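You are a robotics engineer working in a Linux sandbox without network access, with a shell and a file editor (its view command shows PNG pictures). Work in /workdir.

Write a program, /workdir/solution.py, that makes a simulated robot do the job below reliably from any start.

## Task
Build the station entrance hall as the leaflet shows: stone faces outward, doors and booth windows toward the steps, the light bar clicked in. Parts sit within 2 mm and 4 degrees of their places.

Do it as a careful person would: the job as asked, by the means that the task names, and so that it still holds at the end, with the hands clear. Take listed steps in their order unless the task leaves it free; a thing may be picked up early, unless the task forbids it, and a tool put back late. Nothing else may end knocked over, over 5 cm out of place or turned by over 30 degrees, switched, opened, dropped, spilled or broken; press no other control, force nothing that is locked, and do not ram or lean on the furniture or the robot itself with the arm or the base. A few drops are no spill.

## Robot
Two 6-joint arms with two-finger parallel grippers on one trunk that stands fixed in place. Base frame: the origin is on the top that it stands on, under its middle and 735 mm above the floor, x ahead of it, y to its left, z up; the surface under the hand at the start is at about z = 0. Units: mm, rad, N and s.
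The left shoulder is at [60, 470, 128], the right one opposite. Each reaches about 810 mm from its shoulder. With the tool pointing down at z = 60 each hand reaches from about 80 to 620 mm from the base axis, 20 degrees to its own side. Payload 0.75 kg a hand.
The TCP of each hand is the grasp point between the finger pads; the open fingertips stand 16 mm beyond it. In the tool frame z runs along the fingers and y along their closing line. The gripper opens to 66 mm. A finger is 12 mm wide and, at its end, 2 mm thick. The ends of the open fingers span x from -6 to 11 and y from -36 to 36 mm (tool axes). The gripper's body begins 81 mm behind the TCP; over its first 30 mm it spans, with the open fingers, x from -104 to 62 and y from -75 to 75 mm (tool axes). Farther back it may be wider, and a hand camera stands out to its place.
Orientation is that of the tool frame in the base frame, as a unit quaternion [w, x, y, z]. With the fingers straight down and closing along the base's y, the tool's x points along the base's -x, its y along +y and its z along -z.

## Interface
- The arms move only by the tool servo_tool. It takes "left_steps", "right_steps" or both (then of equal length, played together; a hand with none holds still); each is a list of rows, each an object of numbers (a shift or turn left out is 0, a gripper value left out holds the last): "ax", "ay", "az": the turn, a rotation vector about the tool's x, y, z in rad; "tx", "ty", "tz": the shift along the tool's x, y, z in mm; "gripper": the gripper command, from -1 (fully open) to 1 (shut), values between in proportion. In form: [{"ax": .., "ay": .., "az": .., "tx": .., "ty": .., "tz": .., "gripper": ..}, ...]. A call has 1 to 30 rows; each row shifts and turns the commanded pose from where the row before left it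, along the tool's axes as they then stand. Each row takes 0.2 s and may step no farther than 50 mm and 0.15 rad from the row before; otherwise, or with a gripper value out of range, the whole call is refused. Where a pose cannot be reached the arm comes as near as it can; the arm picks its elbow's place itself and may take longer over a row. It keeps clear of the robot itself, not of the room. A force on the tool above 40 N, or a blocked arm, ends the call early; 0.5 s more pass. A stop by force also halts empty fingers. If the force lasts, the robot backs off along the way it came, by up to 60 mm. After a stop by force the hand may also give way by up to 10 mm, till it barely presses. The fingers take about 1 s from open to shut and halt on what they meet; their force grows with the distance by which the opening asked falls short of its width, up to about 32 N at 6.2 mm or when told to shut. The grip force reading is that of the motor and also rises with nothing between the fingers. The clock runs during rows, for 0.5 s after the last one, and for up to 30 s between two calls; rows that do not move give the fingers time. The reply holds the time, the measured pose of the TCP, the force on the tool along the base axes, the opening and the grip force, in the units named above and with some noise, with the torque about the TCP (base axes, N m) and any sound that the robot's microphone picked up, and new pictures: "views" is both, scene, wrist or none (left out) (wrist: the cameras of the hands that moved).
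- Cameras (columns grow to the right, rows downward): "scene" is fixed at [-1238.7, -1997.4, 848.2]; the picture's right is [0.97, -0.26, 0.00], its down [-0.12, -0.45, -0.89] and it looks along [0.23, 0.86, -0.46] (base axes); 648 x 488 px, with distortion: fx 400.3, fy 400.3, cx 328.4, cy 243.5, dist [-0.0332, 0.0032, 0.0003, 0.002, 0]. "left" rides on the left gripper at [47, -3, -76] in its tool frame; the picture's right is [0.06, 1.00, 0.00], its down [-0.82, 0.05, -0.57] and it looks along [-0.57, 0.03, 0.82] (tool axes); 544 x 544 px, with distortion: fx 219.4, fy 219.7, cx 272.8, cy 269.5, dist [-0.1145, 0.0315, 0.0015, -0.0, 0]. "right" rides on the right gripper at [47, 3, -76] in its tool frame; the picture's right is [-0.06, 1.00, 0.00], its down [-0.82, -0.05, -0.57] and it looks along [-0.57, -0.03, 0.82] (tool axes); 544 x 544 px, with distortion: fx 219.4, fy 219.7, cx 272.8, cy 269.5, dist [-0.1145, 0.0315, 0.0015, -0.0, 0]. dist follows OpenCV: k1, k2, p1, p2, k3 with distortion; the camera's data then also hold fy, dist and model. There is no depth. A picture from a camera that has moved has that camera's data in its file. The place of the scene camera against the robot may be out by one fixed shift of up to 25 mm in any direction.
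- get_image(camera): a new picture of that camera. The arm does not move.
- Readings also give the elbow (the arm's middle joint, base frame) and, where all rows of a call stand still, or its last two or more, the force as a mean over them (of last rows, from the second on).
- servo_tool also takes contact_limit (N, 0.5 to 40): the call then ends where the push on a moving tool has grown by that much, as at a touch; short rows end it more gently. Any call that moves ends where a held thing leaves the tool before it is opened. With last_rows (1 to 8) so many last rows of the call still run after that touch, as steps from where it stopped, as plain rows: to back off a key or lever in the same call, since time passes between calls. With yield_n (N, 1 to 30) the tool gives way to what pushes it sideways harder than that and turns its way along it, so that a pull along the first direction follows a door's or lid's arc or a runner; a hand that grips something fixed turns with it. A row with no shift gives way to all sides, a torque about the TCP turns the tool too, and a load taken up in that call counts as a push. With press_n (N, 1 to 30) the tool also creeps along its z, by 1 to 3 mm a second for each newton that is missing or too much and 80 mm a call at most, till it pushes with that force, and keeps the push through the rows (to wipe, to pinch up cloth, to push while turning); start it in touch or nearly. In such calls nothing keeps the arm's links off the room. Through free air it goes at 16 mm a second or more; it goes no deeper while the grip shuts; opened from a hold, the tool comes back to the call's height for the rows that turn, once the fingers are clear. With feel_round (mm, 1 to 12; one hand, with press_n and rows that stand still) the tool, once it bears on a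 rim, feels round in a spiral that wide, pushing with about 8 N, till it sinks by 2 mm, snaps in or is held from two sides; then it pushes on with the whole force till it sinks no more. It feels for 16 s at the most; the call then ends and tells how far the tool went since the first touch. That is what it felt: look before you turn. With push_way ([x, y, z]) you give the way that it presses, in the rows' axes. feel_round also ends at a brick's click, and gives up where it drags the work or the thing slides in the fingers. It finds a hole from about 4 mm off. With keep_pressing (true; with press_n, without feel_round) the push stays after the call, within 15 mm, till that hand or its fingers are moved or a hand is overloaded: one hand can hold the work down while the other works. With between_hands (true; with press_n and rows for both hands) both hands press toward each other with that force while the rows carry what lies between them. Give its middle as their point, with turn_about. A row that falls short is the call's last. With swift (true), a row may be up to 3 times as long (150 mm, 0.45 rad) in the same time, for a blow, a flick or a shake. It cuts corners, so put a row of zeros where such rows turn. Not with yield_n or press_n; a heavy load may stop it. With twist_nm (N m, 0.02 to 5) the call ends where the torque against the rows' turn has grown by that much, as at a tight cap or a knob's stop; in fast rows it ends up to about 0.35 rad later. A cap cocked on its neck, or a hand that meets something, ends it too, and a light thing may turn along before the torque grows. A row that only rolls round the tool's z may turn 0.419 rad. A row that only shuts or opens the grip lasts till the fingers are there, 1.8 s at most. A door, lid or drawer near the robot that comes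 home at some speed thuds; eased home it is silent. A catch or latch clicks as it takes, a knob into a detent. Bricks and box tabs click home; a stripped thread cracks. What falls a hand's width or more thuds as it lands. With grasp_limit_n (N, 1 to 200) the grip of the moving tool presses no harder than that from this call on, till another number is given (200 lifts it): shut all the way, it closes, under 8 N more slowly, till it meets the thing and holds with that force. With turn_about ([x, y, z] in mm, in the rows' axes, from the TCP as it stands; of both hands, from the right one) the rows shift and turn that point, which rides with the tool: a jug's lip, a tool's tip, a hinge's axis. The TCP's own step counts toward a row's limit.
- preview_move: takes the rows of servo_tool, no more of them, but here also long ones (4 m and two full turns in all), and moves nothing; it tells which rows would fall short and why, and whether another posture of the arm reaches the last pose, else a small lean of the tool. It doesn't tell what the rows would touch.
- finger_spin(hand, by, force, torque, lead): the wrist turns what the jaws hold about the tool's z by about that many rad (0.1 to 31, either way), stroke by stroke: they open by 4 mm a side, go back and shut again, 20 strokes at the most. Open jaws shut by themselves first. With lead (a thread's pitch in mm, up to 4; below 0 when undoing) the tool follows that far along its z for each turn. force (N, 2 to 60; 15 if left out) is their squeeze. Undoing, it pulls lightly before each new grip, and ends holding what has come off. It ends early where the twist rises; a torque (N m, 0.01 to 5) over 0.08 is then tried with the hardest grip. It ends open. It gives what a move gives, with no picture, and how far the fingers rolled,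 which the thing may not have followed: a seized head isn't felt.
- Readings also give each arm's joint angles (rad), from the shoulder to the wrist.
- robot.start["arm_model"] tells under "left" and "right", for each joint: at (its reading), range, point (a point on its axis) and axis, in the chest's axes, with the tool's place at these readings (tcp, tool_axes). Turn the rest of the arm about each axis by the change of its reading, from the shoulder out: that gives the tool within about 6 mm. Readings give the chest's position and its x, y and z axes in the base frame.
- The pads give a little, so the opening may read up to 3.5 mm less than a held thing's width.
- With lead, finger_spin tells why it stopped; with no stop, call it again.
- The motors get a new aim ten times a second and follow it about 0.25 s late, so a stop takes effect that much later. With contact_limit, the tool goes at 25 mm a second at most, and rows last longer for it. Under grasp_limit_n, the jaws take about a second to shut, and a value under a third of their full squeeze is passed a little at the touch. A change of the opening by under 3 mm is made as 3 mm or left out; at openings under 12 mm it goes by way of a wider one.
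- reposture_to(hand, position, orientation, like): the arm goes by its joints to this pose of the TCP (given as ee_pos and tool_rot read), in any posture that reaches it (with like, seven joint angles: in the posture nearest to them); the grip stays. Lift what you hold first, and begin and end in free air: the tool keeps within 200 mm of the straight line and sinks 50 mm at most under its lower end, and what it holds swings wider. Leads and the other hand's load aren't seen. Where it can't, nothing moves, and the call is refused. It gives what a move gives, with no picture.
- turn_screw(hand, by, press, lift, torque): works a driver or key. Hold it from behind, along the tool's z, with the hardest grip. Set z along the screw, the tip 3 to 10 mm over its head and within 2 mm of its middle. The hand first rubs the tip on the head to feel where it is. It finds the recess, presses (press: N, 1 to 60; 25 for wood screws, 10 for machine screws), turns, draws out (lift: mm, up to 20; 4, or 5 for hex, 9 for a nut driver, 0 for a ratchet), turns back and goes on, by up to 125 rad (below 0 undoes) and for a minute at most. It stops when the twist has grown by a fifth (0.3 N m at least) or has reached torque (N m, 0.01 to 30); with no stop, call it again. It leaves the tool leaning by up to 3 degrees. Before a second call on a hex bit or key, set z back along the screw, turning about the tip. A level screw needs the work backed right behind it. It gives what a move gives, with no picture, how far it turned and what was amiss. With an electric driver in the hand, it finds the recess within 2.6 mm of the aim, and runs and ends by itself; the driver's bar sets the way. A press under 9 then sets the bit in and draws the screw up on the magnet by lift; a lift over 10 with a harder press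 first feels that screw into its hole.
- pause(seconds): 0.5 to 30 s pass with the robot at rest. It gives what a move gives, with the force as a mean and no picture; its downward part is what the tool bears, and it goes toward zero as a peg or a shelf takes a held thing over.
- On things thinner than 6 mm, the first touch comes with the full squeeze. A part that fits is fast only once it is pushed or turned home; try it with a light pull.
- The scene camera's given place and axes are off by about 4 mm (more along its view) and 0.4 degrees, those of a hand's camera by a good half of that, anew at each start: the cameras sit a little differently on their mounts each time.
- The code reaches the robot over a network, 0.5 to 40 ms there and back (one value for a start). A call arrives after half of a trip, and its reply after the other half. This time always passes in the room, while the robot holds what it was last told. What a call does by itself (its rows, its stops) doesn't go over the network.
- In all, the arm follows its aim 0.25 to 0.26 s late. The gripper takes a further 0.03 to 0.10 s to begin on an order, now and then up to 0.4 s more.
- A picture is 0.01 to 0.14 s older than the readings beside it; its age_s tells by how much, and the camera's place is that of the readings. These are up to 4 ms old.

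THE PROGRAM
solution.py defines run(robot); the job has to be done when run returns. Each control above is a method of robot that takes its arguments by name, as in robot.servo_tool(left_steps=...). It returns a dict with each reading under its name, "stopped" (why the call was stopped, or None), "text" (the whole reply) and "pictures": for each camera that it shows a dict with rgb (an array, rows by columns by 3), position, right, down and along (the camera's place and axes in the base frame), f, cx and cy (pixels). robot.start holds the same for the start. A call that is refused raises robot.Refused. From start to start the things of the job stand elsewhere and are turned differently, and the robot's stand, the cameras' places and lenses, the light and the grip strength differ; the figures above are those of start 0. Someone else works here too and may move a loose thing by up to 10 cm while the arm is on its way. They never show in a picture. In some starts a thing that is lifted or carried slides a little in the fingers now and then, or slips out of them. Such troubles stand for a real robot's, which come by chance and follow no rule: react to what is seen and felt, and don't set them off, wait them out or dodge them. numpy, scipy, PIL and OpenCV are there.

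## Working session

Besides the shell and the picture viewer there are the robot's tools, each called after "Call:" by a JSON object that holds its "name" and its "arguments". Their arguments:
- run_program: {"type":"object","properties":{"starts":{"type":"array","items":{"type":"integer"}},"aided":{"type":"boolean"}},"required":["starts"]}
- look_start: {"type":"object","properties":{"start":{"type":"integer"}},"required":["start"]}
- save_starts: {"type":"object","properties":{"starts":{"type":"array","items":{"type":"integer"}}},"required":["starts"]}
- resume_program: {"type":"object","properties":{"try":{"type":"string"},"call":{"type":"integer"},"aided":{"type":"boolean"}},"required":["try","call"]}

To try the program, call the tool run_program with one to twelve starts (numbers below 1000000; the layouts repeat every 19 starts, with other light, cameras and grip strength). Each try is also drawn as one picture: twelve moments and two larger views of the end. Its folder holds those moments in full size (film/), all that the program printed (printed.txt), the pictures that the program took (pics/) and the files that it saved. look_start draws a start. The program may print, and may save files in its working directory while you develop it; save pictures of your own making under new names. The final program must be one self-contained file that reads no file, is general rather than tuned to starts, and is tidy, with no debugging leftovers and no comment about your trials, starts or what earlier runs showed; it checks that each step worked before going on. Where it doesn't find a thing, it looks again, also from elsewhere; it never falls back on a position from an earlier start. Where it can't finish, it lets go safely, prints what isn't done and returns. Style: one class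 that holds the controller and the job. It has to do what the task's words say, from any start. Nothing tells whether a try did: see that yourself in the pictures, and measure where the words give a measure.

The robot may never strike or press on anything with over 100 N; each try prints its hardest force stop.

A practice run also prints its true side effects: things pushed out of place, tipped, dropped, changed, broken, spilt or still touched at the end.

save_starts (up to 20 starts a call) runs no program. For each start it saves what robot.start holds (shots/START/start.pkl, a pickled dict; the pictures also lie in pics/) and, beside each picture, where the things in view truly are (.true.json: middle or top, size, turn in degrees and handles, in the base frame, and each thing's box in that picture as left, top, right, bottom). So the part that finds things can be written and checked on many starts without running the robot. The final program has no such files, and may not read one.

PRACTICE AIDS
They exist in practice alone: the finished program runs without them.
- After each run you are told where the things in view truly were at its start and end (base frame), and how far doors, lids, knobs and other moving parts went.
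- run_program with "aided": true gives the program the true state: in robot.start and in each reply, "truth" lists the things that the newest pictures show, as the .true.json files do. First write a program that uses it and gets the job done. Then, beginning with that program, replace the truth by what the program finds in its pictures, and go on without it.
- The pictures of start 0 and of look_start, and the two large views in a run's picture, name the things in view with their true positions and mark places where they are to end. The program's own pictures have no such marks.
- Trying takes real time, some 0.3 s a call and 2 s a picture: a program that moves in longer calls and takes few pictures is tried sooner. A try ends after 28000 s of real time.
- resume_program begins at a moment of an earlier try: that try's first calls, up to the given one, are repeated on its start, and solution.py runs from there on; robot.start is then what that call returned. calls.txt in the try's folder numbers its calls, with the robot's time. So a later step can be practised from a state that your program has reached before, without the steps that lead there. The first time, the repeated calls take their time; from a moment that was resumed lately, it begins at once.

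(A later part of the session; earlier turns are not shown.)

```bash
cd /workdir && cat src/i_handle.py
```

```text
    # ---- choosing a grip

    def way_in(self, arm, T, grip):
        """The readings from above down to a grip on a part at T, or None."""
        G = T @ inverse(grip.hold)
        if G[2, 2] > -0.45 or abs(G[2, 1]) > 0.5:
            return None
        up = Z - G[2, 1] * G[:3, 1]
        path = [self.readings_for(arm, shifted(G, up * height)) for height in (0, 13, 26, HOVER)]
        return None if any(q is None for q in path) else path[::-1]

    def access(self, arm, thing, T, grip):
        """What it costs to have the hand at a grip on the thing at T; infinite where it can't be."""
        path = self.way_in(arm, T, grip)
        if path is None:
            return np.inf
        limbs = [self.limbs(arm, q, grip.opening) for q in path]
        fingers, rest = (np.array([cloud(bodies[k]) for bodies in limbs]) for k in (slice(1, 3), slice(0, 4, 3)))
        obstacles = self.obstacles(arm, thing)
        low = [b for b in obstacles if carry(b.T, b.shape.box)[:, 2].max() < PLATE_TOP + 3 and not hasattr(b, 'done')]
        if clearance(fingers[-1:], low)[0] < 0.8:
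            return np.inf
        beside = clearance(fingers, [b for b in obstacles if all(b is not floor for floor in low)]).min()
        above = clearance(rest, obstacles).min() if beside > 2 else 0
        return 6 / beside + 20 / above + 4 * max(0.7 - path[0][2], 0) if above > 5 else np.inf

    def spare_places(self, thing, rest):
        """Poses with the rotation rest, turned about z, in which a thing would stand free on the floor."""
        form = thing.shape
        spots = np.mgrid[130:461:22.0, -560:101:22.0, 0:1].reshape(3, -1).T
        spots[:, 2] = self.floor(spots)
        obstacles = [b for b in self.scenery + self.things
                     if b is not thing and b.shape is not ROOM[0] and b.shape is not MAT_BOARD]
        poses = np.array([shifted(frame(spot, R), -R @ form.middle)
                          for R in (spin(Z * yaw) @ rest for yaw in np.arange(0, 360, 30) * DEG) for spot in spots])
        poses = self.grounded(form, poses)
        outlines = (form.middle + (form.probes[::len(form.probes) // 60 + 1] - form.middle))
        clouds = outlines @ poses[:, :3, :3].transpose(0, 2, 1) + poses[:, None, :3, 3]
        floors = np.concatenate([self.floor(clouds + 8 * v) for v in (X, -X, Y, -Y)], 1)
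        room = clearance(clouds, obstacles, 45.0) * (np.ptp(floors, axis=1) == 0)
        order = np.argsort(nearness(poses[:, :3, 3], (220, -230, 0)) / 8 - room + self.random.uniform(0, 12, len(room)))
        return poses[order[room[order] > 14]]

    def plans(self, thing, goals):
        """Ways to bring a thing to one of the goals, or else nearer: arm, grip, pose, and whether it is a goal."""
        grips, ends, starts = grips_of(thing.shape), {}, {}

        def end(grip):
            if id(grip) not in ends:
                ends[id(grip)] = min(((self.access(self.right, thing, T, grip), T) for T in goals), key=lambda e: e[0])
            return ends[id(grip)]

        def start(arm, grip):
            if (arm.name, id(grip)) not in starts:
                starts[arm.name, id(grip)] = self.access(arm, thing, thing.T, grip)
            return starts[arm.name, id(grip)]

        def best(costed, count):
            found = islice(((cost + grip.cost, grip) for cost, grip in costed if cost < np.inf), count)
            return [grip for _, grip in sorted(found, key=lambda pair: pair[0])]

        fine = [grip for grip in grips if grip.cost < 4]
        for grip in best(((start(self.right, g) + end(g)[0], g) for g in fine if start(self.right, g) < np.inf), 16):
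            yield self.right, grip, end(grip)[1], True
        finals = best(((end(g)[0], g) for g in fine), 24)
        for rest in (0 * X, X, Y, -X, -Y):
            places = self.spare_places(thing, spin(rest * np.pi / 2))[:150]
            for arm in self.arms:
                self.park(self.other(arm))
                for grip in best(((start(arm, g), g) for g in grips if (spin(rest * np.pi / 2) @ g.hold[2, :3])[2] < -0.45), 10):
                    for T in places:
                        if self.access(arm, thing, T, grip) < np.inf and (
                                rest.any() or any(self.access(self.right, thing, T, g) < np.inf for g in finals)):
                            yield arm, grip, T, False
                            break

    # ---- handling

    def bring(self, arm, T, step=10, **options):
        """Takes the held part straight to T."""
        stopped = self.glide(arm, T @ inverse(arm.hold), step, **options)
        if arm.opening < 0.55 * arm.width:
            raise Trouble(f'the {arm.held.shape.name} has left the fingers')
        return stopped

    def take(self, arm, thing, grip):
        """Picks a thing up; False if the hand finds no way to it."""
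        path = self.way_in(arm, thing.T, grip)
        self.park(self.other(arm))
        self.grip(arm, grip.opening)
        if not self.travel(arm, path[0], path[1:]):
            return False
        for height in (13, 0):
            view, level = self.snap(arm), thing.T[2, 2] > 0.9999
            self.refine([view], thing, tightness((2, 2, 0.7), (0.05, 0.05, 2) if level else 2.5) * (1 if height else 4))
            if thing.share < 0.3:
                raise Trouble(f'the {thing.shape.name} is no longer where it was')
            G = thing.T @ inverse(grip.hold)
            self.glide(arm, shifted(G, (Z - G[2, 1] * G[:3, 1]) * height), 10, rest=1)
        if np.linalg.norm(offset(self.tool(arm), G)[:3]) > 1.3:
            self.glide(arm, G, rest=1, touching=True)
        hold = inverse(self.tool(arm)) @ thing.T
        self.grip(arm, 0)
        if not -6 < arm.opening - grip.width < 2.5 or arm.opening < 2:
            raise Trouble(f'the fingers did not get hold of the {thing.shape.name}')
        arm.held, arm.hold, arm.width, arm.grip = thing, squared(hold, grip), arm.opening, grip
        arm.seen = inverse(self.eye(arm)) @ arm.hold
        self.bring(arm, shifted(self.tool(arm) @ arm.hold, Z * 25))
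        return True

    def sights(self, arms, learn=True):
        """Views of these arms, set against the plate and the placed parts, whose poses are measured anew."""
        views, placed = [self.snap(arm) for arm in arms], [thing for thing in self.things if thing.done]
        for thing in placed:
            thing.prior, thing.info = thing.place, SOCKET_SLACK if thing.base is self.plate else STOREY_SLACK
        fit(views, [self.plate] + placed, self.scenery + self.things)
        for thing in placed:
            thing.info = None
        for view in views:
            if learn and view.count > 50 and view.share > 0.55:
                self.learn(view)
            view.prior, view.info = view.T, np.linalg.inv(view.spread + 0.2 * MODEL_NOISE)
        return views

    def gauge(self, thing, views, close, wide):
        """Measures a thing: close to where it should be, or else within the wide spread; returns the views."""
        form, others = thing.shape, self.scenery + [other for other in self.things if other is not thing]

        def attempt(T, info):
            trial = body(form, T, info, views=[Record(**vars(view)) for view in views])
            trial.lines = fit(trial.views, [trial], others)
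            return trial

        def vary(parents, scale):
            return jittered(parents, np.linalg.inv(wide) * (0.4 * scale) ** 2, self.random)

        for view in views:
            digest(view, others)
        tries = [attempt(thing.T, close), attempt(thing.T, wide)]
        tries.append(attempt(evolve(vary(np.tile(thing.T, (800, 1, 1)), 3.5),
                                    lambda poses, thin: evidence(views, form, poses, thin)[0], vary, 8), close))
        gains, areas = evidence(views, form, np.array([trial.T for trial in tries]))
        self.trials = tries, gains / (areas.mean() + 1)
        best = tries[np.argmax([trial.share for trial in tries] + 0.12 * gains / (areas.mean() + 1) + (0.06, 0, 0))]
        thing.T, thing.share = best.T, best.share
        return best.views

    def play(self, arm, info):
        """The covariance of the held part's pose, from the tightness of its pinch in the tool's axes."""
        pads = lever(carry(arm.held.T, arm.grip.point), arm.held.T) @ np.kron(np.eye(2), self.tool(arm)[:3, :3])
        return pads @ np.linalg.inv(info) @ pads.T

    def gauge_held(self, arm, arms, touching=False):
        """Measures how a part lies in the fingers, where it can slide and pivot between the pads."""
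        thing, views = arm.held, self.sights(arms, not touching)
        thing.T = views[0].T @ inverse(self.eye(arm)) @ squared(self.eye(arm) @ arm.seen, arm.grip)
        camera = lever(views[0].T[:3, 3], thing.T)
        camera = camera @ np.linalg.inv(views[0].info) @ camera.T
        views = self.gauge(thing, views, *(np.linalg.inv(self.play(arm, info) + camera) for info in (FIRM, SLID)))
        if thing.share < 0.3:
            raise Trouble(f'the {thing.shape.name} cannot be made out in the hand')
        arm.hold, arm.seen = inverse(self.tool(arm)) @ thing.T, inverse(views[0].T) @ thing.T

    def watch(self, T):
        """Brings the left camera to where it tells most about the part in the right hand, once that is at T."""
        thing, spots = self.right.held, []
        others = self.scenery + [other for other in self.things if other is not thing]

        def insight(arm, q):
            line = outline(self.blank(arm, q), body(thing.shape, T), others)
            J = leverage(line, line.thing)
            return J.T * line.span @ J

        known = np.linalg.inv(self.play(self.right, SLID)) + insight(self.right, self.right.q)
        weights = np.r_[1, 1, 0.3, 0, 0, thing.shape.high[0] ** 2]
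        for q, _ in self.viewpoints(self.left, carry(T, thing.shape.middle * (1, 1, 0.5)),
                                    (230, 280, 340, 420), None, (35, 50, 65)):
            if self.room(self.left, [q])[0] > 28:
                spots.append((np.diag(np.linalg.inv(known + insight(self.left, q))) @ weights, q))
        for _, q in sorted(spots, key=lambda spot: spot[0])[:6]:
            if self.travel(self.left, q):
                return self.arms
        return [self.right]

    def carry_to(self, arm, T):
        q = self.readings_for(arm, T @ inverse(arm.hold))
        if q is None or not self.travel(arm, q):
            raise Trouble(f'there is no clear way for the {arm.held.shape.name}')

    def release(self, arm):
        """Eases the arm, opens the fingers and draws them off upward."""
        self.send(arm, [arm.q + FRICTION_MIDDLE])
        self.grip(arm, arm.grip.opening)
        arm.held = None
        self.glide(arm, shifted(self.tool(arm), Z * 30), 8)

    def set_down(self, arm, T):
        self.carry_to(arm, shifted(T, Z * 20))
        self.gauge_held(arm, [arm])
        self.bring(arm, shifted(T, Z * 5), rest=1)
        self.bring(arm, shifted(T, -Z * 2), 3, rest=1, touching=True)
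        arm.held.T = self.grounded(arm.held.shape, arm.held.T[None])[0]
        self.release(arm)

    def peck(self, arm, goal, depth, lead):
        """Feels lightly for the seat with the held part; True once its foot is well past the rim.

        The aim leads the goal sideways by lead, which is adjusted to the miss.
        """
        for push in (1.5, 3.2, 4.6):
            self.bring(arm, shifted(goal, Z * (depth - push) + lead), rest=1, touching=True)
            miss = offset(arm.held.T, goal)[:3]
            if miss[2] < depth - 2.3:
                return True
            if arm.force[2] > 5.5 or (np.abs(miss[:2]).max() > 1.3 and miss[2] > depth - 0.7):
                break
        lead[:2] = np.clip(lead - 0.25 * miss, -1.5, 1.5)[:2]
        self.bring(arm, shifted(goal, Z * (depth + 3) + lead))
        return False

    def press(self, arm, forces):
        """Bears straight down with these forces in turn, till a snap is heard, and eases off; True after a snap."""
        start, (T, points, axes) = self.tool(arm), chain(arm.name, arm.q)
        J = jacobian(points, axes, T[:3, 3])
        give = -J[2] / STIFFNESS
        aim, heard = arm.q + FRICTION_MIDDLE + FRICTION_BAND * np.clip(give / 0.0003, -1, 1), []
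        for force in forces:
            stopped = self.send(arm, [aim + give * force], rest=2)
            heard.append('snap' in self.reply['text'] or 'click' in self.reply['text'])
            if stopped or any(heard[:-1]):
                break
            aim = aim - 0.6 * np.linalg.solve(J, offset(self.tool(arm), start) * (1, 1, 0, 1, 1, 1))
        self.send(arm, [arm.q + FRICTION_MIDDLE + 0.5 * give], rest=1)
        return any(heard)

    def seat(self, step, base, turn):
        """Sets the part in the right hand into its place on the base, and lets it go."""
        arm, thing = self.right, self.right.held
        thing.base, thing.place, clicked = base, base.place @ turn, step.form is not BAR

        def goal(height=0):
            return shifted(base.T @ turn, Z * height)

        def home(aside, above):
            miss = misfit(step.form, thing.T, goal())
            return clicked and thing.share > 0.3 and miss[0] < aside and miss[1] < above and miss[2] < 4

        entries = [shifted(goal(step.depth + 22), base.T[:3, 1] * aside) for aside in (0, -9, 9)]
        shafts = [np.vstack([carry(T, thing.shape.probes) + Z * up for up in (-16, 30, 75)]) for T in entries]
        entry = entries[clearance(np.array(shafts), self.obstacles(arm), 5.0).argmax()]
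        self.carry_to(arm, entry)
        arms = self.watch(goal(step.depth + 4))
        self.gauge_held(arm, arms)
        self.bring(arm, shifted(entry, -Z * 16))
        lead = 0.6 * inward(arm.name, goal())
        for aside in PECKS:
            self.bring(arm, goal(step.depth + 4), rest=1)
            self.gauge_held(arm, arms)
            if any(self.peck(arm, shifted(goal(), aside), step.depth, lead) for _ in range(2)):
                self.bring(arm, goal(), 3, touching=True)
                clicked |= self.press(arm, [4] if clicked else range(4, 34, 4))
                self.gauge_held(arm, arms, True)
                if home(3, 3):
                    break
                self.bring(arm, shifted(thing.T, Z * max(step.depth + 3 - offset(thing.T, goal())[2], 3)))
        else:
            raise Trouble(f'the {step.form.name} does not go into its place')
        if base is not self.plate and step.form is not DOME or step.form is FRAME:
            self.centre(arm, arms)
        self.release(arm)
        thing.T = goal()
        views = self.gauge(thing, self.sights(arms), tightness(0.7, 0.7), tightness(3, 4))
        if step.form is BOOTH and marks(views, thing)[0] < -0.5:
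            thing.T = thing.T @ HALF_TURN
        if not home(2.5, 2.2):
            raise Trouble(f'the {step.form.name} has not stayed in its place')
        thing.done = True

    def centre(self, arm, arms):
        """The upper storeys sway on the walls and columns: leads them back over the plate by the held part."""
        thing = arm.held
        for _ in range(4):
            if misfit(thing.shape, thing.T, thing.place)[0] < 0.8:
                break
            self.bring(arm, shifted(thing.place, Z * offset(thing.T, thing.place)[2]), rest=1)
            self.gauge_held(arm, arms, True)
```

```bash
cd /workdir && cat src/h_survey.py src/g_find.py
```

```text
    # ---- looking

    def other(self, arm):
        return self.left if arm is self.right else self.right

    def park(self, arm):
        home = self.readings_for(arm, HOMES[arm.name])
        if np.abs(home - arm.q).max() > 0.1 and not self.travel(arm, home):
            raise Trouble(f'the {arm.name} arm has no clear way back')

    def look(self, arm, target, distances, bearing=None, slants=(0, 20, 40), apart=(), blockers=()):
        """A view of the target from a free place that is apart from others, or None."""
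        self.park(self.other(arm))
        for q, place in self.viewpoints(arm, target, distances, bearing, slants):
            sightline = (target - place) / np.linalg.norm(target - place)
            hidden = cast(blockers, place, sightline[None])[0][0] < sightline @ (target - place)
            if not hidden and nearness(place, apart) > 90 and self.room(arm, [q])[0] > 12 and self.travel(arm, q):
                view = self.snap(arm)
                if self.plate is not None:
                    self.register(view)
                return view
        return None

    def calibrate(self, arm, need):
        """Looks at the plate from several sides, till the arm's errors are known."""
        looks = CALIBRATION_LOOKS[arm.name]
        for tries, (bearing, slant, distance) in enumerate(looks * 2):
            if tries >= len(looks) and sum(fix[0] is arm for fix in self.fixes) >= need:
                break
            distance += 35 * (tries >= len(looks))
            view = self.look(arm, self.plate.T[:3, 3], distance + np.array([0, 40, 90]), bearing * DEG, (slant, slant + 15))
            self.views += [view] * (view is not None)
        if sum(fix[0] is arm for fix in self.fixes) < need:
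            raise Trouble(f'the {arm.name} camera cannot be set against the plate')

    def set_up(self):
        """Finds the plate, calibrates both arms on it, and finds the parts."""
        self.keep_out = [body(UNSEEN, frame())]
        self.park(self.left)
        for x, y in PLATE_LOOKS:
            view = self.look(self.right, np.array([x, y, 0]), (380, 340), 0)
            if view is not None and self.find_plate(view):
                break
        else:
            raise Trouble('the base plate is not in sight')
        self.calibrate(self.right, 6)
        self.survey(self.right, 0)
        self.calibrate(self.left, 3)
        if self.missing():
            self.survey(self.left, 0)
        self.keep_out = []

    def missing(self):
        """The shapes of the parts that are not accounted for, the largest first."""
        forms = [s.form for s in STEPS]
        for thing in self.things:
            del forms[[form is thing.shape for form in forms].index(True)]
        return sorted(forms, key=lambda form: -form.skin.areas.sum())

    def survey(self, arm, turn):
        """Looks over an arm's side of the table, and takes in the missing parts that show."""
        for x, y, bearing in SURVEYS[arm.name]:
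            view = self.look(arm, np.array([x, y, 0]), (280, 320, 370), (bearing + turn) * DEG)
            self.views += [view] * (view is not None)
        self.take_in(self.views)

    def take_in(self, views):
        for view in views:
            digest(view, self.scenery + self.things)
        for strict in (True, False):
            for form in self.missing():
                thing = self.locate(views, form, None, self.mirages.get(form.name, []), strict)
                if thing is not None:
                    self.things.append(thing)
                    for view in views:
                        paint(view, [thing])

    def forget(self, thing):
        self.things = [other for other in self.things if other is not thing]

    def inspect(self, thing):
        """Looks at a loose part from close by; returns it as it is found now, or None."""
        form, views = thing.shape, []
        middle = carry(thing.T, form.middle)
        distances = np.array([130, 170, 220]) + 0.6 * max(form.high)
        arms = sorted(self.arms, key=lambda arm: nearness(middle, SHOULDER[arm.name]) - 120 * (arm is self.right))
        for arm, slants in ((arms[0], (10, 30, -15)), (arms[0], (-15, 10, 30, 50)), (arms[1], (30, 10, 50))):
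            if len(views) < 2:
                face = thing.T[:3, 1] * np.sign(thing.T[:3, 1] @ (middle - SHOULDER[arm.name]))
                bearing = np.arctan2(face[1], face[0]) if form is BOOTH and not views else None
                view = self.look(arm, middle, distances, bearing, slants, [v.T[:3, 3] for v in views],
                                 [other for other in self.things if other is not thing])
                views += [view] * (view is not None)
        self.forget(thing)
        for view in views:
            digest(view, self.scenery + self.things)
        found = self.locate(views, form, thing.T) if views else None
        if found is None and views:
            found = self.locate(views, form)
        if found is None:
            self.mirages[form.name] = [middle] + self.mirages.get(form.name, [])[:1]
        else:
            if 'wall' in form.name and found.T[:3, 1] @ thing.T[:3, 1] < -0.9:
                found.T = found.T @ HALF_TURN
            self.things.append(found)
        return found

    def loose(self, form):
        """A loose part of this shape, just seen from close by; the table is searched for it if need be."""
        searches = [(arm, turn) for turn in (0, 50, -50) for arm in self.arms]
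        while True:
            for _ in range(3):
                things = [thing for thing in self.things if thing.shape is form and not thing.done]
                if things:
                    thing = min(things, key=lambda t: nearness(t.T[:3, 3], SHOULDER['right']))
                    thing = thing if thing.racked else self.inspect(thing)
                    if thing is not None:
                        thing.racked = False
                        return thing
            if not searches:
                raise Trouble(f'the {form.name} is not in sight')
            arm, turn = searches.pop(0)
            self.views = self.views[-8:] * (len(searches) < 5)
            self.survey(arm, turn)
    # ---- finding things

    def floor(self, points):
        """The height of the table, the mat or the plate under these points."""
        if self.plate is None:
            return np.full(points.shape[:-1], MAT_TOP)
        heights, local = np.zeros(points.shape[:-1]), carry(inverse(self.plate.T), points)[..., :2]
        for s, top in ((MAT_BOARD, MAT_TOP), (PLATE, PLATE_TOP)):
            heights[((local > s.low[:2]) & (local < s.high[:2])).all(-1)] = top
        return heights

    def grounded(self, form, poses):
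        """These poses, raised or lowered till the shape touches the floor."""
        probes = form.probes[::len(form.probes) // 150 + 1]
        points = np.vstack([probes, form.corners]) @ poses[:, :3, :3].transpose(0, 2, 1) + poses[:, None, :3, 3]
        poses[:, 2, 3] -= (points[..., 2] - self.floor(points)).min(1)
        return poses

    def search(self, views, form, spots, rest, wrong):
        """The pose on the floor near these spots, and away from the wrong places, that best explains the views.

        The shape is tried lying as in the rotation rest and leaning from there; without rest, upright.
        """
        rng, size, n = self.random, form.high - form.low, 1200
        poses = spun(np.tile(frame() if rest is None else frame(R=rest), (n, 1, 1)), rng.uniform(0, 7, (n, 1)) * Z, form)
        inner = form.middle + 0.8 * (rng.choice(form.skin.points, n) - form.middle)
        poses[:, :3, 3] = rng.choice(spots, n) - (poses[:, :3, :3] @ inner[..., None])[..., 0]

        def vary(parents, scale):
            m = len(parents)
            turns = rng.normal(size=(m, 3)) * scale * 12 / (size.max() * 0.4 + 25)
            turns[:, :2] *= 0.6 * (rng.random((m, 1)) < 0.4) * (rest is not None)
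            turns[:, 2] += (rng.random(m) < 0.15) * rng.integers(1, 4, m) * np.pi / 2
            young = spun(parents, turns, form)
            young[:, :2, 3] += rng.normal(size=(m, 2)) * rng.random((m, 1)) * scale * (6 + size.max() / 10)
            return self.grounded(form, young)

        def rate(poses, thin):
            middles = poses[:, :3, :3] @ form.middle + poses[:, :3, 3]
            return evidence(views, form, poses, thin)[0] - 1e6 * (nearness(middles, wrong) < 20)

        return evolve(self.grounded(form, poses), rate, vary)

    def likely_spots(self, views, form, near, wrong):
        """Places on the floor, drawn by how well their colours speak for the shape."""
        spots = np.mgrid[-20:560:5.0, -700:400:5.0, 0:1].reshape(3, -1).T
        spots = spots[(nearness(spots, wrong) > 25) & (near is None or nearness(spots, near) < 20 + max(form.high))]
        if not len(spots):
            return spots
        spots[:, 2] = self.floor(spots)
        hope = np.max([promise(views, form, spots + Z * h) for h in {7, max(0.6 * form.high[2], 7)}], 0) ** 3
        return self.random.choice(spots, 500, p=hope / hope.sum()) if hope.any() else spots[:0]

    def find_plate(self, view):
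        """Looks for the base plate in a view, and sets up the work board around it."""
        wrong = []
        digest(view, self.scenery + [body(MAT_EVERYWHERE, frame())])
        for _ in range(4):
            spots = self.likely_spots([view], PLATE, None, wrong)
            if not len(spots):
                break
            T = self.search([view], PLATE, spots, None, wrong)
            self.plate = body(PLATE, T, place=T)
            self.scenery += [body(form, T) for form in BOARD] + [self.plate]
            if self.align(view) and np.linalg.norm(carry(view.prior @ inverse(view.T), T[:3, 3]) - T[:3, 3]) < 50:
                self.learn(view)
                return True
            view.T = view.prior
            self.plate, self.scenery = None, self.scenery[:len(ROOM)]
            wrong += list(carry(T, np.mgrid[-75:76:25, -50:51:25, 0:1].reshape(3, -1).T))
        return False

    def align(self, view):
        """Finds where a view was truly taken from, by what is known to be in it; False if it can't."""
        spread = np.linalg.inv(view.info)
        doubt = np.sqrt(np.trace(spread[3:, 3:]) + np.trace(spread[:3, :3]) / 300 ** 2)
        known = [self.plate] + [thing for thing in self.things if thing.done or view.arm is self.left]
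        if doubt > 1.2 * DEG:
            def vary(parents, scale):
                slips = self.random.multivariate_normal(np.zeros(6), spread, len(parents))
                return np.array([view.T @ inverse(nudge(view.T, x * scale * 0.4)) for x in slips]) @ parents

            blind = Record(**vars(view))
            digest(blind, self.scenery[:len(ROOM) + 1])
            blind.reach[blind.stuff != HIDDEN] = np.inf
            seeming = evolve(vary(np.tile(self.plate.T, (2500, 1, 1)), 2.5),
                             lambda poses, thin: evidence([blind], PLATE, poses, thin)[0], vary)
            view.T = self.plate.T @ inverse(seeming) @ view.T
            fit([view], [self.plate], self.scenery + self.things)
            fit([view], known, self.scenery + self.things)
        fit([view], known, self.scenery + self.things)
        return view.share > (0.7 if doubt > 1.2 * DEG else 0.6) and view.count > 25

    def register(self, view):
        """Learns from a view where it shows enough of what is known."""
        if self.align(view):
            self.learn(view)
        else:
            view.T = view.prior

    def refine(self, views, thing, info):
        """Fits a loose thing's pose to views that are taken as true."""
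        thing.prior, thing.info = thing.T, info
        fit([Record(**dict(vars(view), info=None)) for view in views], [thing], self.scenery + self.things)
        thing.info = None
        if thing.T[2, 2] > np.cos(3 * DEG):
            level = frame(thing.T[:3, 3], spin(Z * heading(thing.T)))
            thing.T = shifted(level, (thing.T[:3, :3] - level[:3, :3]) @ thing.shape.middle)

    def appraise(self, views, form, T):
        """A part fitted to digested views from this pose, with a merit from 0 to about 1."""
        thing, level = body(form, T, done=False, racked=False), T[2, 2] > 0.9999
        self.refine(views, thing, tightness((4, 4, 1), (0.05, 0.05, 6) if level else 6))
        front, doors = marks(views, thing)
        if front < -0.25 * level:
            thing.T = thing.T @ HALF_TURN
        (gain,), (area,) = evidence(views, form, thing.T[None])
        plausible = gain > max((0.5 if form is BAR else 0.9) * area, 300) and (doors > 0) == (form is DOOR_WALL)
        thing.merit = plausible * (thing.share + 0.05 * (gain / (area + 1) - 2) + 0.07 * level)
        return thing

    def locate(self, views, form, guess=None, wrong=(), strict=False):
        """One more part of this shape in the digested views, near the guessed pose if there is one; or None."""
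        wrong, near = list(wrong), None if guess is None else carry(guess, form.middle)
        racks = [self.plate.T @ upright(x, y, MAT_TOP - PLATE_TOP) for w, _, x, y in RACKS
                 if abs(2 * form.high[0] - w) < 1 and form.high[2] > 90]
        tries = []
        for T in sorted(racks, key=lambda T: -evidence(views, form, T[None])[0][0])[:2] if guess is None else [guess]:
            tries.append(self.appraise(views, form, T))
            if tries[-1].merit > (0.45 if guess is None else 0.65) and max(form.high) > 50:
                tries[-1].racked = guess is None
                return tries[-1]
        rests = [spin(v * np.pi / 2) for v in (0 * X, X, 2 * X, Y, -X, -Y)[:{1: 6, 2: 4}.get(form.turns, 3)]]
        for _ in range(3 if near is None and not strict else 1):
            spots = self.likely_spots(views, form, near, wrong)
            for rest in ([None] + rests) * bool(len(spots)):
                tries.append(self.appraise(views, form, self.search(views, form, spots, rest, wrong)))
                if tries[-1].merit > 0.8 and near is None:
                    break
            best = max(tries, key=lambda thing: thing.merit, default=None)
            if best is None or best.merit > (0.72 if strict else 0.46):
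                return best
            wrong += [carry(thing.T, form.middle) for thing in tries]
        return None
```

```bash
cd /workdir && cat src/b_shapes.py src/c_parts.py
```

```text
# -------------------------------------------------------------------- shapes

(ANY, HIDDEN, MAT, TABLE, PLY, PAVING, PIT, STONE, WHITE, CREAM, SAND, SLATE, BROWN, GREEN, TEAL,
 GLASS, LED, ORANGE, DARK, RED) = range(20)
COLOURS = np.array([
    (0, 0, 0), (0, 0, 0), (70, 100, 90), (183, 176, 144), (165, 150, 112), (166, 175, 172),
    (90, 96, 96), (175, 184, 166), (192, 202, 190), (222, 228, 204), (218, 220, 166),
    (98, 112, 116), (105, 76, 58), (85, 132, 96), (85, 150, 136), (48, 58, 60), (239, 239, 228),
    (185, 150, 108), (58, 63, 67), (120, 52, 30)], float)


def box(xs, ys, zs, stuff):
    return np.array(list(product(xs, ys, zs)), float), stuff


def block(w, d, z0, z1, stuff, x=0, y=0):
    return box((x - w / 2, x + w / 2), (y - d / 2, y + d / 2), (z0, z1), stuff)


def lathe(rings, stuff, n=16):
    a = (np.arange(n) + 0.5) * 2 * np.pi / n
    return np.vstack([np.c_[r * np.cos(a), r * np.sin(a), np.full(n, z)] for r, z in rings]), stuff


def slab(w, d, z0, z1, stuff, holes):
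    """A plate with holes (w, d, x, y), cut into boxes."""
    ys = sorted({-d / 2, d / 2} | {y + s * hd / 2 for _, hd, _, y in holes for s in (-1, 1)})
    boxes = []
    for y0, y1 in zip(ys, ys[1:]):
        cuts = [x + s * hw / 2 for hw, hd, x, y in holes for s in (-1, 1)
                if abs((y0 + y1) / 2 - y) < hd / 2]
        xs = [-w / 2] + sorted(cuts) + [w / 2]
        boxes += [box(span, (y0, y1), (z0, z1), stuff) for span in zip(xs[::2], xs[1::2])]
    return boxes


def shape(solids, step=2.5, berth=1):
    """A union of convex solids, with points along its open edges; it needs berth times the usual clearance."""
    planes, starts, stuffs, rows = [], [], [], []
    for corners, stuff in solids:
        hull = ConvexHull(corners)
        faces, face_of = np.unique(hull.equations.round(5), axis=0, return_inverse=True)
        starts.append(len(planes))
        planes += list(faces)
        stuffs += [stuff] * len(faces)
        for i, k in product(range(len(face_of)), range(3)):
            j = hull.neighbors[i, k]
            if i < j and face_of[i] != face_of[j]:
                a, b = corners[np.delete(hull.simplices[i], k)]
                length = np.linalg.norm(b - a)
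                n = max(1, int(length / step))
                rows += [np.r_[a + t * (b - a), (b - a) / n, faces[face_of[i], :3],
                               faces[face_of[j], :3]] for t in (np.arange(n) + 0.5) / n]
    corners = np.vstack([c for c, _ in solids])
    s = Record(planes=np.array(planes, np.float32), starts=np.array(starts), stuffs=np.array(stuffs),
               owner=np.repeat(np.arange(len(starts)), np.diff(np.r_[starts, len(planes)])),
               corners=corners, low=corners.min(0), high=corners.max(0), berth=berth)
    s.middle = (s.low + s.high) / 2
    p, along, n1, n2 = np.split(np.array(rows), 4, 1)
    free = (gap(s, p + 0.15 * (n1 - 0.6 * n2)) > 0) | (gap(s, p + 0.15 * (n2 - 0.6 * n1)) > 0)
    s.points, s.along, s.n1, s.n2 = p[free], along[free], n1[free], n2[free]
    s.box = box(*zip(s.low, s.high), ANY)[0]
    return s


def skin(s, step):
    """Points on a grid over the shape's surface, with their normals, stuffs and areas."""
    rows = []
    for axis, sign in product(range(3), (-1, 1)):
        counts = np.ceil((s.high - s.low) / step).astype(int)
        counts[axis] = 1
        cell = (s.high - s.low) / counts
        aims = s.low + (np.indices(counts).reshape(3, -1).T + 0.5) * cell
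        origin = s.middle + np.eye(3)[axis] * sign * 20000
        rays = (aims - origin) / np.linalg.norm(aims - origin, axis=1, keepdims=True)
        reach, who, stuff, normal = cast([body(s, np.eye(4))], origin, rays)
        k = (who == 0) & (np.abs(normal).argmax(1) == axis)
        area = np.prod(cell) / cell[axis] / np.abs(normal[k, axis])
        rows.append(np.c_[origin + rays[k] * reach[k, None], normal[k], stuff[k], area])
    rows = np.vstack(rows)
    return Record(points=rows[:, :3], normals=rows[:, 3:6], stuffs=rows[:, 6].astype(int), areas=rows[:, 7])


def probes_of(s, step):
    """Points on the shape's faces and edges, about step apart, to test it against others."""
    points = np.vstack([s.corners, s.points, skin(s, step).points])
    return points[np.unique((points / step * 1.3).round(), axis=0, return_index=True)[1]]


def gap(s, points):
    """A lower bound of each point's distance from the shape; below 0 inside it."""
    heights = points.astype(np.float32) @ s.planes[:, :3].T + s.planes[:, 3]
    return np.maximum.reduceat(heights, s.starts, 1).min(1)


def clearance(clouds, obstacles, cap=30.0):
    """For each cloud of points its least gap from the obstacles, up to cap."""
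    least, low, high = np.full(len(clouds), cap), clouds.min(1), clouds.max(1)
    for thing in obstacles:
        s, corners = thing.shape, carry(thing.T, thing.shape.box)
        rows = np.flatnonzero(np.maximum(corners.min(0) - high, low - corners.max(0)).max(1) < least * s.berth)
        local = carry(inverse(thing.T), clouds[rows])
        r, k = np.nonzero(np.maximum(s.low - local, local - s.high).max(2) < least[rows, None] * s.berth)
        np.minimum.at(least, rows[r], gap(s, local[r, k]) / s.berth)
    return least


def cast(bodies, origin, rays):
    """For each unit ray the distance, index, stuff and normal of the body that it meets."""
    n = len(rays)
    reach, who, stuff, normal = np.full(n, np.inf), np.full(n, -1), np.zeros(n, int), np.zeros((n, 3))
    for i, body in enumerate(bodies):
        s, R = body.shape, body.T[:3, :3]
        o, d = (origin - body.T[:3, 3]) @ R, rays @ R + 1e-9
        a, b = (s.low - o) / d, (s.high - o) / d
        near, far = np.minimum(a, b).max(1), np.maximum(a, b).min(1)
        hits = np.flatnonzero((near <= far) & (far > 0) & (near < reach))
        batch = 1000000 // len(s.planes)
        for k in (hits[j:j + batch] for j in range(0, len(hits), batch)):
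            slope = d[k].astype(np.float32) @ s.planes[:, :3].T + 1e-12
            t = -(s.planes[:, :3] @ o + s.planes[:, 3]).astype(np.float32) / slope
            enter = np.where(slope < 0, t, -np.inf)
            inward = np.maximum.reduceat(enter, s.starts, 1)
            outward = np.minimum.reduceat(np.where(slope > 0, t, np.inf), s.starts, 1)
            inward[(inward > outward) | (inward <= 0)] = np.inf
            face = np.where(s.owner == inward.argmin(1)[:, None], enter, -np.inf).argmax(1)
            nearer = inward.min(1) < reach[k]
            k, face = k[nearer], face[nearer]
            reach[k], who[k], stuff[k] = inward.min(1)[nearer], i, s.stuffs[face]
            normal[k] = s.planes[face, :3] @ R.T
    return reach, who, stuff, normal


def shade(stuff, normal, light):
    return COLOURS[stuff] * (light[0] + (light[1] - light[0]) * np.clip(normal[:, 2], -0.4, 1))[:, None]


def body(form, T, info=None, **more):
    """A shape in the world; with info, a fit may move it about the pose that it has now."""
    return Record(shape=form, T=T, prior=T, info=info, **more)


# ------------------------------------------------------------ kit and hands
# A part's frame: origin in the middle of its foot, x along it, front toward -y.

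MAT_TOP, PLATE_TOP, SOCKET_DEPTH, PLAY = 9.0, 21.0, 5.0, 0.4
COLUMN_XS = [(k - 2.5) * 32.12 for k in range(6)]
BAYS = np.array([-61.1, -32.1, 0, 32.1, 61.1])
SOCKETS = ([(174, 14, 0, 50.1), (174, 14, 0, -14.2), (30, 18, 0, 30)]
           + [(12, 46, s * 80.3, 18) for s in (-1, 1)] + [(36, 14, s * 44.1, 18) for s in (-1, 1)]
           + [(16, 16, x, -48.3) for x in COLUMN_XS])


def prism(outline, ys, stuff):
    return np.array([(x, y, z) for y in ys for x, z in outline], float), stuff


def taper(sections, stuff):
    return np.array([(x, y, z) for z, xs, ys in sections for x in xs for y in ys], float), stuff


def foot(w, d, height, stuff):
    """A block whose lower edges are bevelled."""
    return taper([(z, (cut - w / 2, w / 2 - cut), (cut - d / 2, d / 2 - cut))
                  for z, cut in ((0, 1), (1, 0), (height, 0))], stuff)


def turned(solid, R):
    return solid[0] @ R.T, solid[1]


def wall(length, depth, doors=0):
    """A wall on a plinth, with two rows of windows and a cornice in front; the long ones end in piers."""
    solids = [foot(length, depth, 8.8, PAVING), block(length, 6, 8.8, 100, STONE),
              block(length, 1, 96, 100, STONE, y=-3)]
    for x in BAYS[np.abs(BAYS) < length / 2]:
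        solids += [block(16.2, 6.2, 48.3, 84.1, GLASS, x),
                   block(16.2, 6.2, *((9.8, 36.9, RED) if abs(x) < doors else (17.4, 36.8, GLASS)), x)]
    for x in (-79.8, 79.8) * (length > 100):
        solids += [block(13.6, 13.3, 8.8, 96, STONE, x), block(14.4, 14.2, 96, 100, STONE, x)]
    return solids


def gable(eave, ridge, ys, stuff):
    return prism(((-88.7, 5), (88.7, 5), (-88.7, eave), (88.7, eave), (0, ridge)), ys, stuff)


def dials(radius, proud, stuff):
    ring = [(radius * np.cos(a), 21.2 + radius * np.sin(a)) for a in np.arange(12) * np.pi / 6]
    dial = prism(ring, (-12 - proud, 12 + proud), stuff)
    return [dial, turned(dial, spin(Z * np.pi / 2))]


def part(name, solids, turns=1):
    """A shape that can be searched for. It looks the same in so many turns about its z."""
    s = shape(solids)
    size = s.high - s.low
    s.name, s.turns = name, turns
    s.skin = skin(s, np.sqrt(size @ np.roll(size, 1) / 130))
    s.probes = probes_of(s, 6)
    return s


PLATE = part('base plate', slab(189, 127, -SOCKET_DEPTH, 0, PAVING,
                                [(w + 2 * PLAY, d + 2 * PLAY, x, y) for w, d, x, y in SOCKETS])
             + [block(189, 127, MAT_TOP - PLATE_TOP, -SOCKET_DEPTH, PIT)])
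COLUMN = part('column', [foot(16, 16, 8.3, SAND), lathe([(7.3, 8.3), (7.3, 10.3)], SAND, 12),
                         lathe([(6.5, 10.3), (6.2, 50), (5.5, 93.3)], SAND),
                         lathe([(5.5, 93.3), (6.8, 96.8)], SAND, 8), block(14.5, 14.5, 96.8, 100, SAND),
                         lathe([(2.2, 100), (2.2, 103), (1, 106)], SAND, 8)], 4)
WINDOW_WALL = part('window wall', wall(174, 14))
DOOR_WALL = part('door wall', wall(174, 14, 40))
SIDE_WALL = part('side wall', wall(46, 12))
FRAME = part('ceiling frame', slab(187, 125, 17.3, 22, WHITE, [(179.6, 117.3, 0, 0)])
             + slab(182, 119.8, 0, 17.3, WHITE, [(148.2, 50, 0, 19), (148.2, 16.2, 0, -30.1)])
             + [block(14, d, 2.4, top, WHITE, x, 19 + y) for x in (-67.2, 67.2)
                for d, top, y in ((15, 6, 0), (2.5, 11.3, -8.7), (2.5, 11.3, 8.7))])
ROOF = part('roof', [block(179.3, 117.1, 0, 6, STONE), gable(6.1, 30.4, (-56.5, 56.5), SLATE),
                     gable(7.2, 30.8, (-58.3, -56.5), STONE), gable(7.2, 30.8, (56.5, 58.3), STONE),
                     block(32, 32, 20, 37.5, STONE)] + slab(32, 32, 37.5, 43.8, STONE, [(25, 25, 0, 0)]), 2)
TURRET = part('turret', [foot(24.2, 24.2, 33.3, STONE), block(28.2, 28.2, 33.3, 36.4, WHITE),
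                         lathe([(4.2, 36.4), (4.2, 42), (3.2, 43)], STONE, 8)]
              + dials(9.4, 0.3, DARK) + dials(7.8, 0.5, LED), 4)
DOME = part('dome', [lathe([(12, 0), (12, 10), (11.1, 14.6), (8.5, 18.5), (4.6, 21.1), (2, 21.9)], TEAL),
                     lathe([(2, 21.9), (0.3, 30)], TEAL, 6), lathe([(4.5, -0.1), (4.5, 1)], DARK, 8)], 8)
BOOTH = part('booth', [block(30, 18, 0, 33.5, GREEN), block(32, 20, 33.5, 36, WHITE)]
             + [block(10.2, 1, 17, 30.9, SAND, x=s * 7.1, y=-8.7) for s in (-1, 1)])
BENCH = part('bench', [block(36, 14, 0, 5.6, STONE), block(34.4, 13.5, 5.6, 10.3, BROWN), block(34.4, 2.9, 10.3, 17, BROWN)]
             + [block(1.3, 13.8, 5.6, 12.7, BROWN, x=k * 16.8) for k in (-1, 0, 1)], 2)
BAR = part('light bar', [block(147, 13.2, 0, 7.4, PAVING), block(147, 13.2, 7.4, 7.9, LED)]
           + [block(4.1, 4.1, 7.4, 8.1, ORANGE, x=(k - 3.5) * 17.12) for k in range(8)], 2)

# The work board in the plate's frame: mat, steps and battens, racks, and the leaflet that leans behind.
RACKS = ([(174, 14, -235, y) for y in (53, -2)] + [(46, 12, x, -57) for x in (-285, -185)]
         + [(16, 16, -135 - 40 * k, -117) for k in range(6)])
MAT_BOARD = shape([block(760, 520, -PLATE_TOP, -13, PLY, y=98), block(752, 512, -13, -12, MAT, y=98)], 20)
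BOARD = [MAT_BOARD,
         shape([taper([(-12, (-72, 72), (-81, -63.5)), (-2, (-72, 72), (-66, -63.5))], PAVING)]
               + [block(114, 8, -12.5, -8, ORANGE, y=y) for y in (-86, 68)]
               + [block(8, 73, -12.5, -8, ORANGE, x, -9) for x in (-99, 99)], 20),
         shape([block(w + 10, d + 10, -12.5, -8, ORANGE, x, y) for w, d, x, y in RACKS], 20),
         shape([taper([(-12, (-212, 212), (160, 310)), (252, (-212, 212), (306, 310))], ANY)], 20)]
ROOM = ([shape([box((-60, 900), (-1200, 1200), (-20, 0), TABLE)], 500),
         shape([lathe([(54, 0), (54, 40), (40, 90)], ANY), lathe([(32, 90), (32, 900)], ANY, 8)], 50)]
        + [shape([(lathe(rings, DARK, 8)[0] + (*SHOULDER[hand][:2], 0), DARK) for rings in (
            [(111, 0), (111, 20)], [(76, 20), (76, 75)], [(60, 75), (60, 170)])], 50, 2) for hand in HANDS])
MAT_EVERYWHERE = shape([box((0, 900), (-1200, 1200), (0, 1), MAT)], 500)
UNSEEN = shape([box((40, 560), (-750, 900), (0, 125), ANY)], 500)

FINGERS = [shape([taper([(z, xs, np.multiply(ys, side)) for z, xs, ys in (
    (16.5, (-3.5, 8.5), (0, 2.5)), (-10, (-12, 16), (0, 11)), (-40, (-23, 26), (3, 28)),
    (-80, (-28, 30), (5, 31)))], HIDDEN)], 4) for side in (-1, 1)]
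PALM = shape([box((-28, 28), (-75, 75), (-115, -72), HIDDEN),
              box((-104, -28), (-22, 22), (-130, -81), HIDDEN),
              box((28, 66), (-24, 24), (-115, -68), HIDDEN),
              box((-35, 35), (-35, 35), (-225, -115), HIDDEN)], 8)
LOWER_ARM = shape([box((-35, 35), (-35, 35), (-FOREARM - 30, 25), HIDDEN)], 15)
for limb, spacing in ((FINGERS[0], 5), (FINGERS[1], 5), (PALM, 11), (LOWER_ARM, 25)):
    limb.probes = probes_of(limb, spacing)


def hand_bodies(T, opening):
    return [body(PALM, T)] + [body(finger, T @ frame(Y * side * opening / 2))
                              for finger, side in zip(FINGERS, (-1, 1))]


def cloud(bodies):
    return np.vstack([carry(b.T, b.shape.probes) for b in bodies])
```

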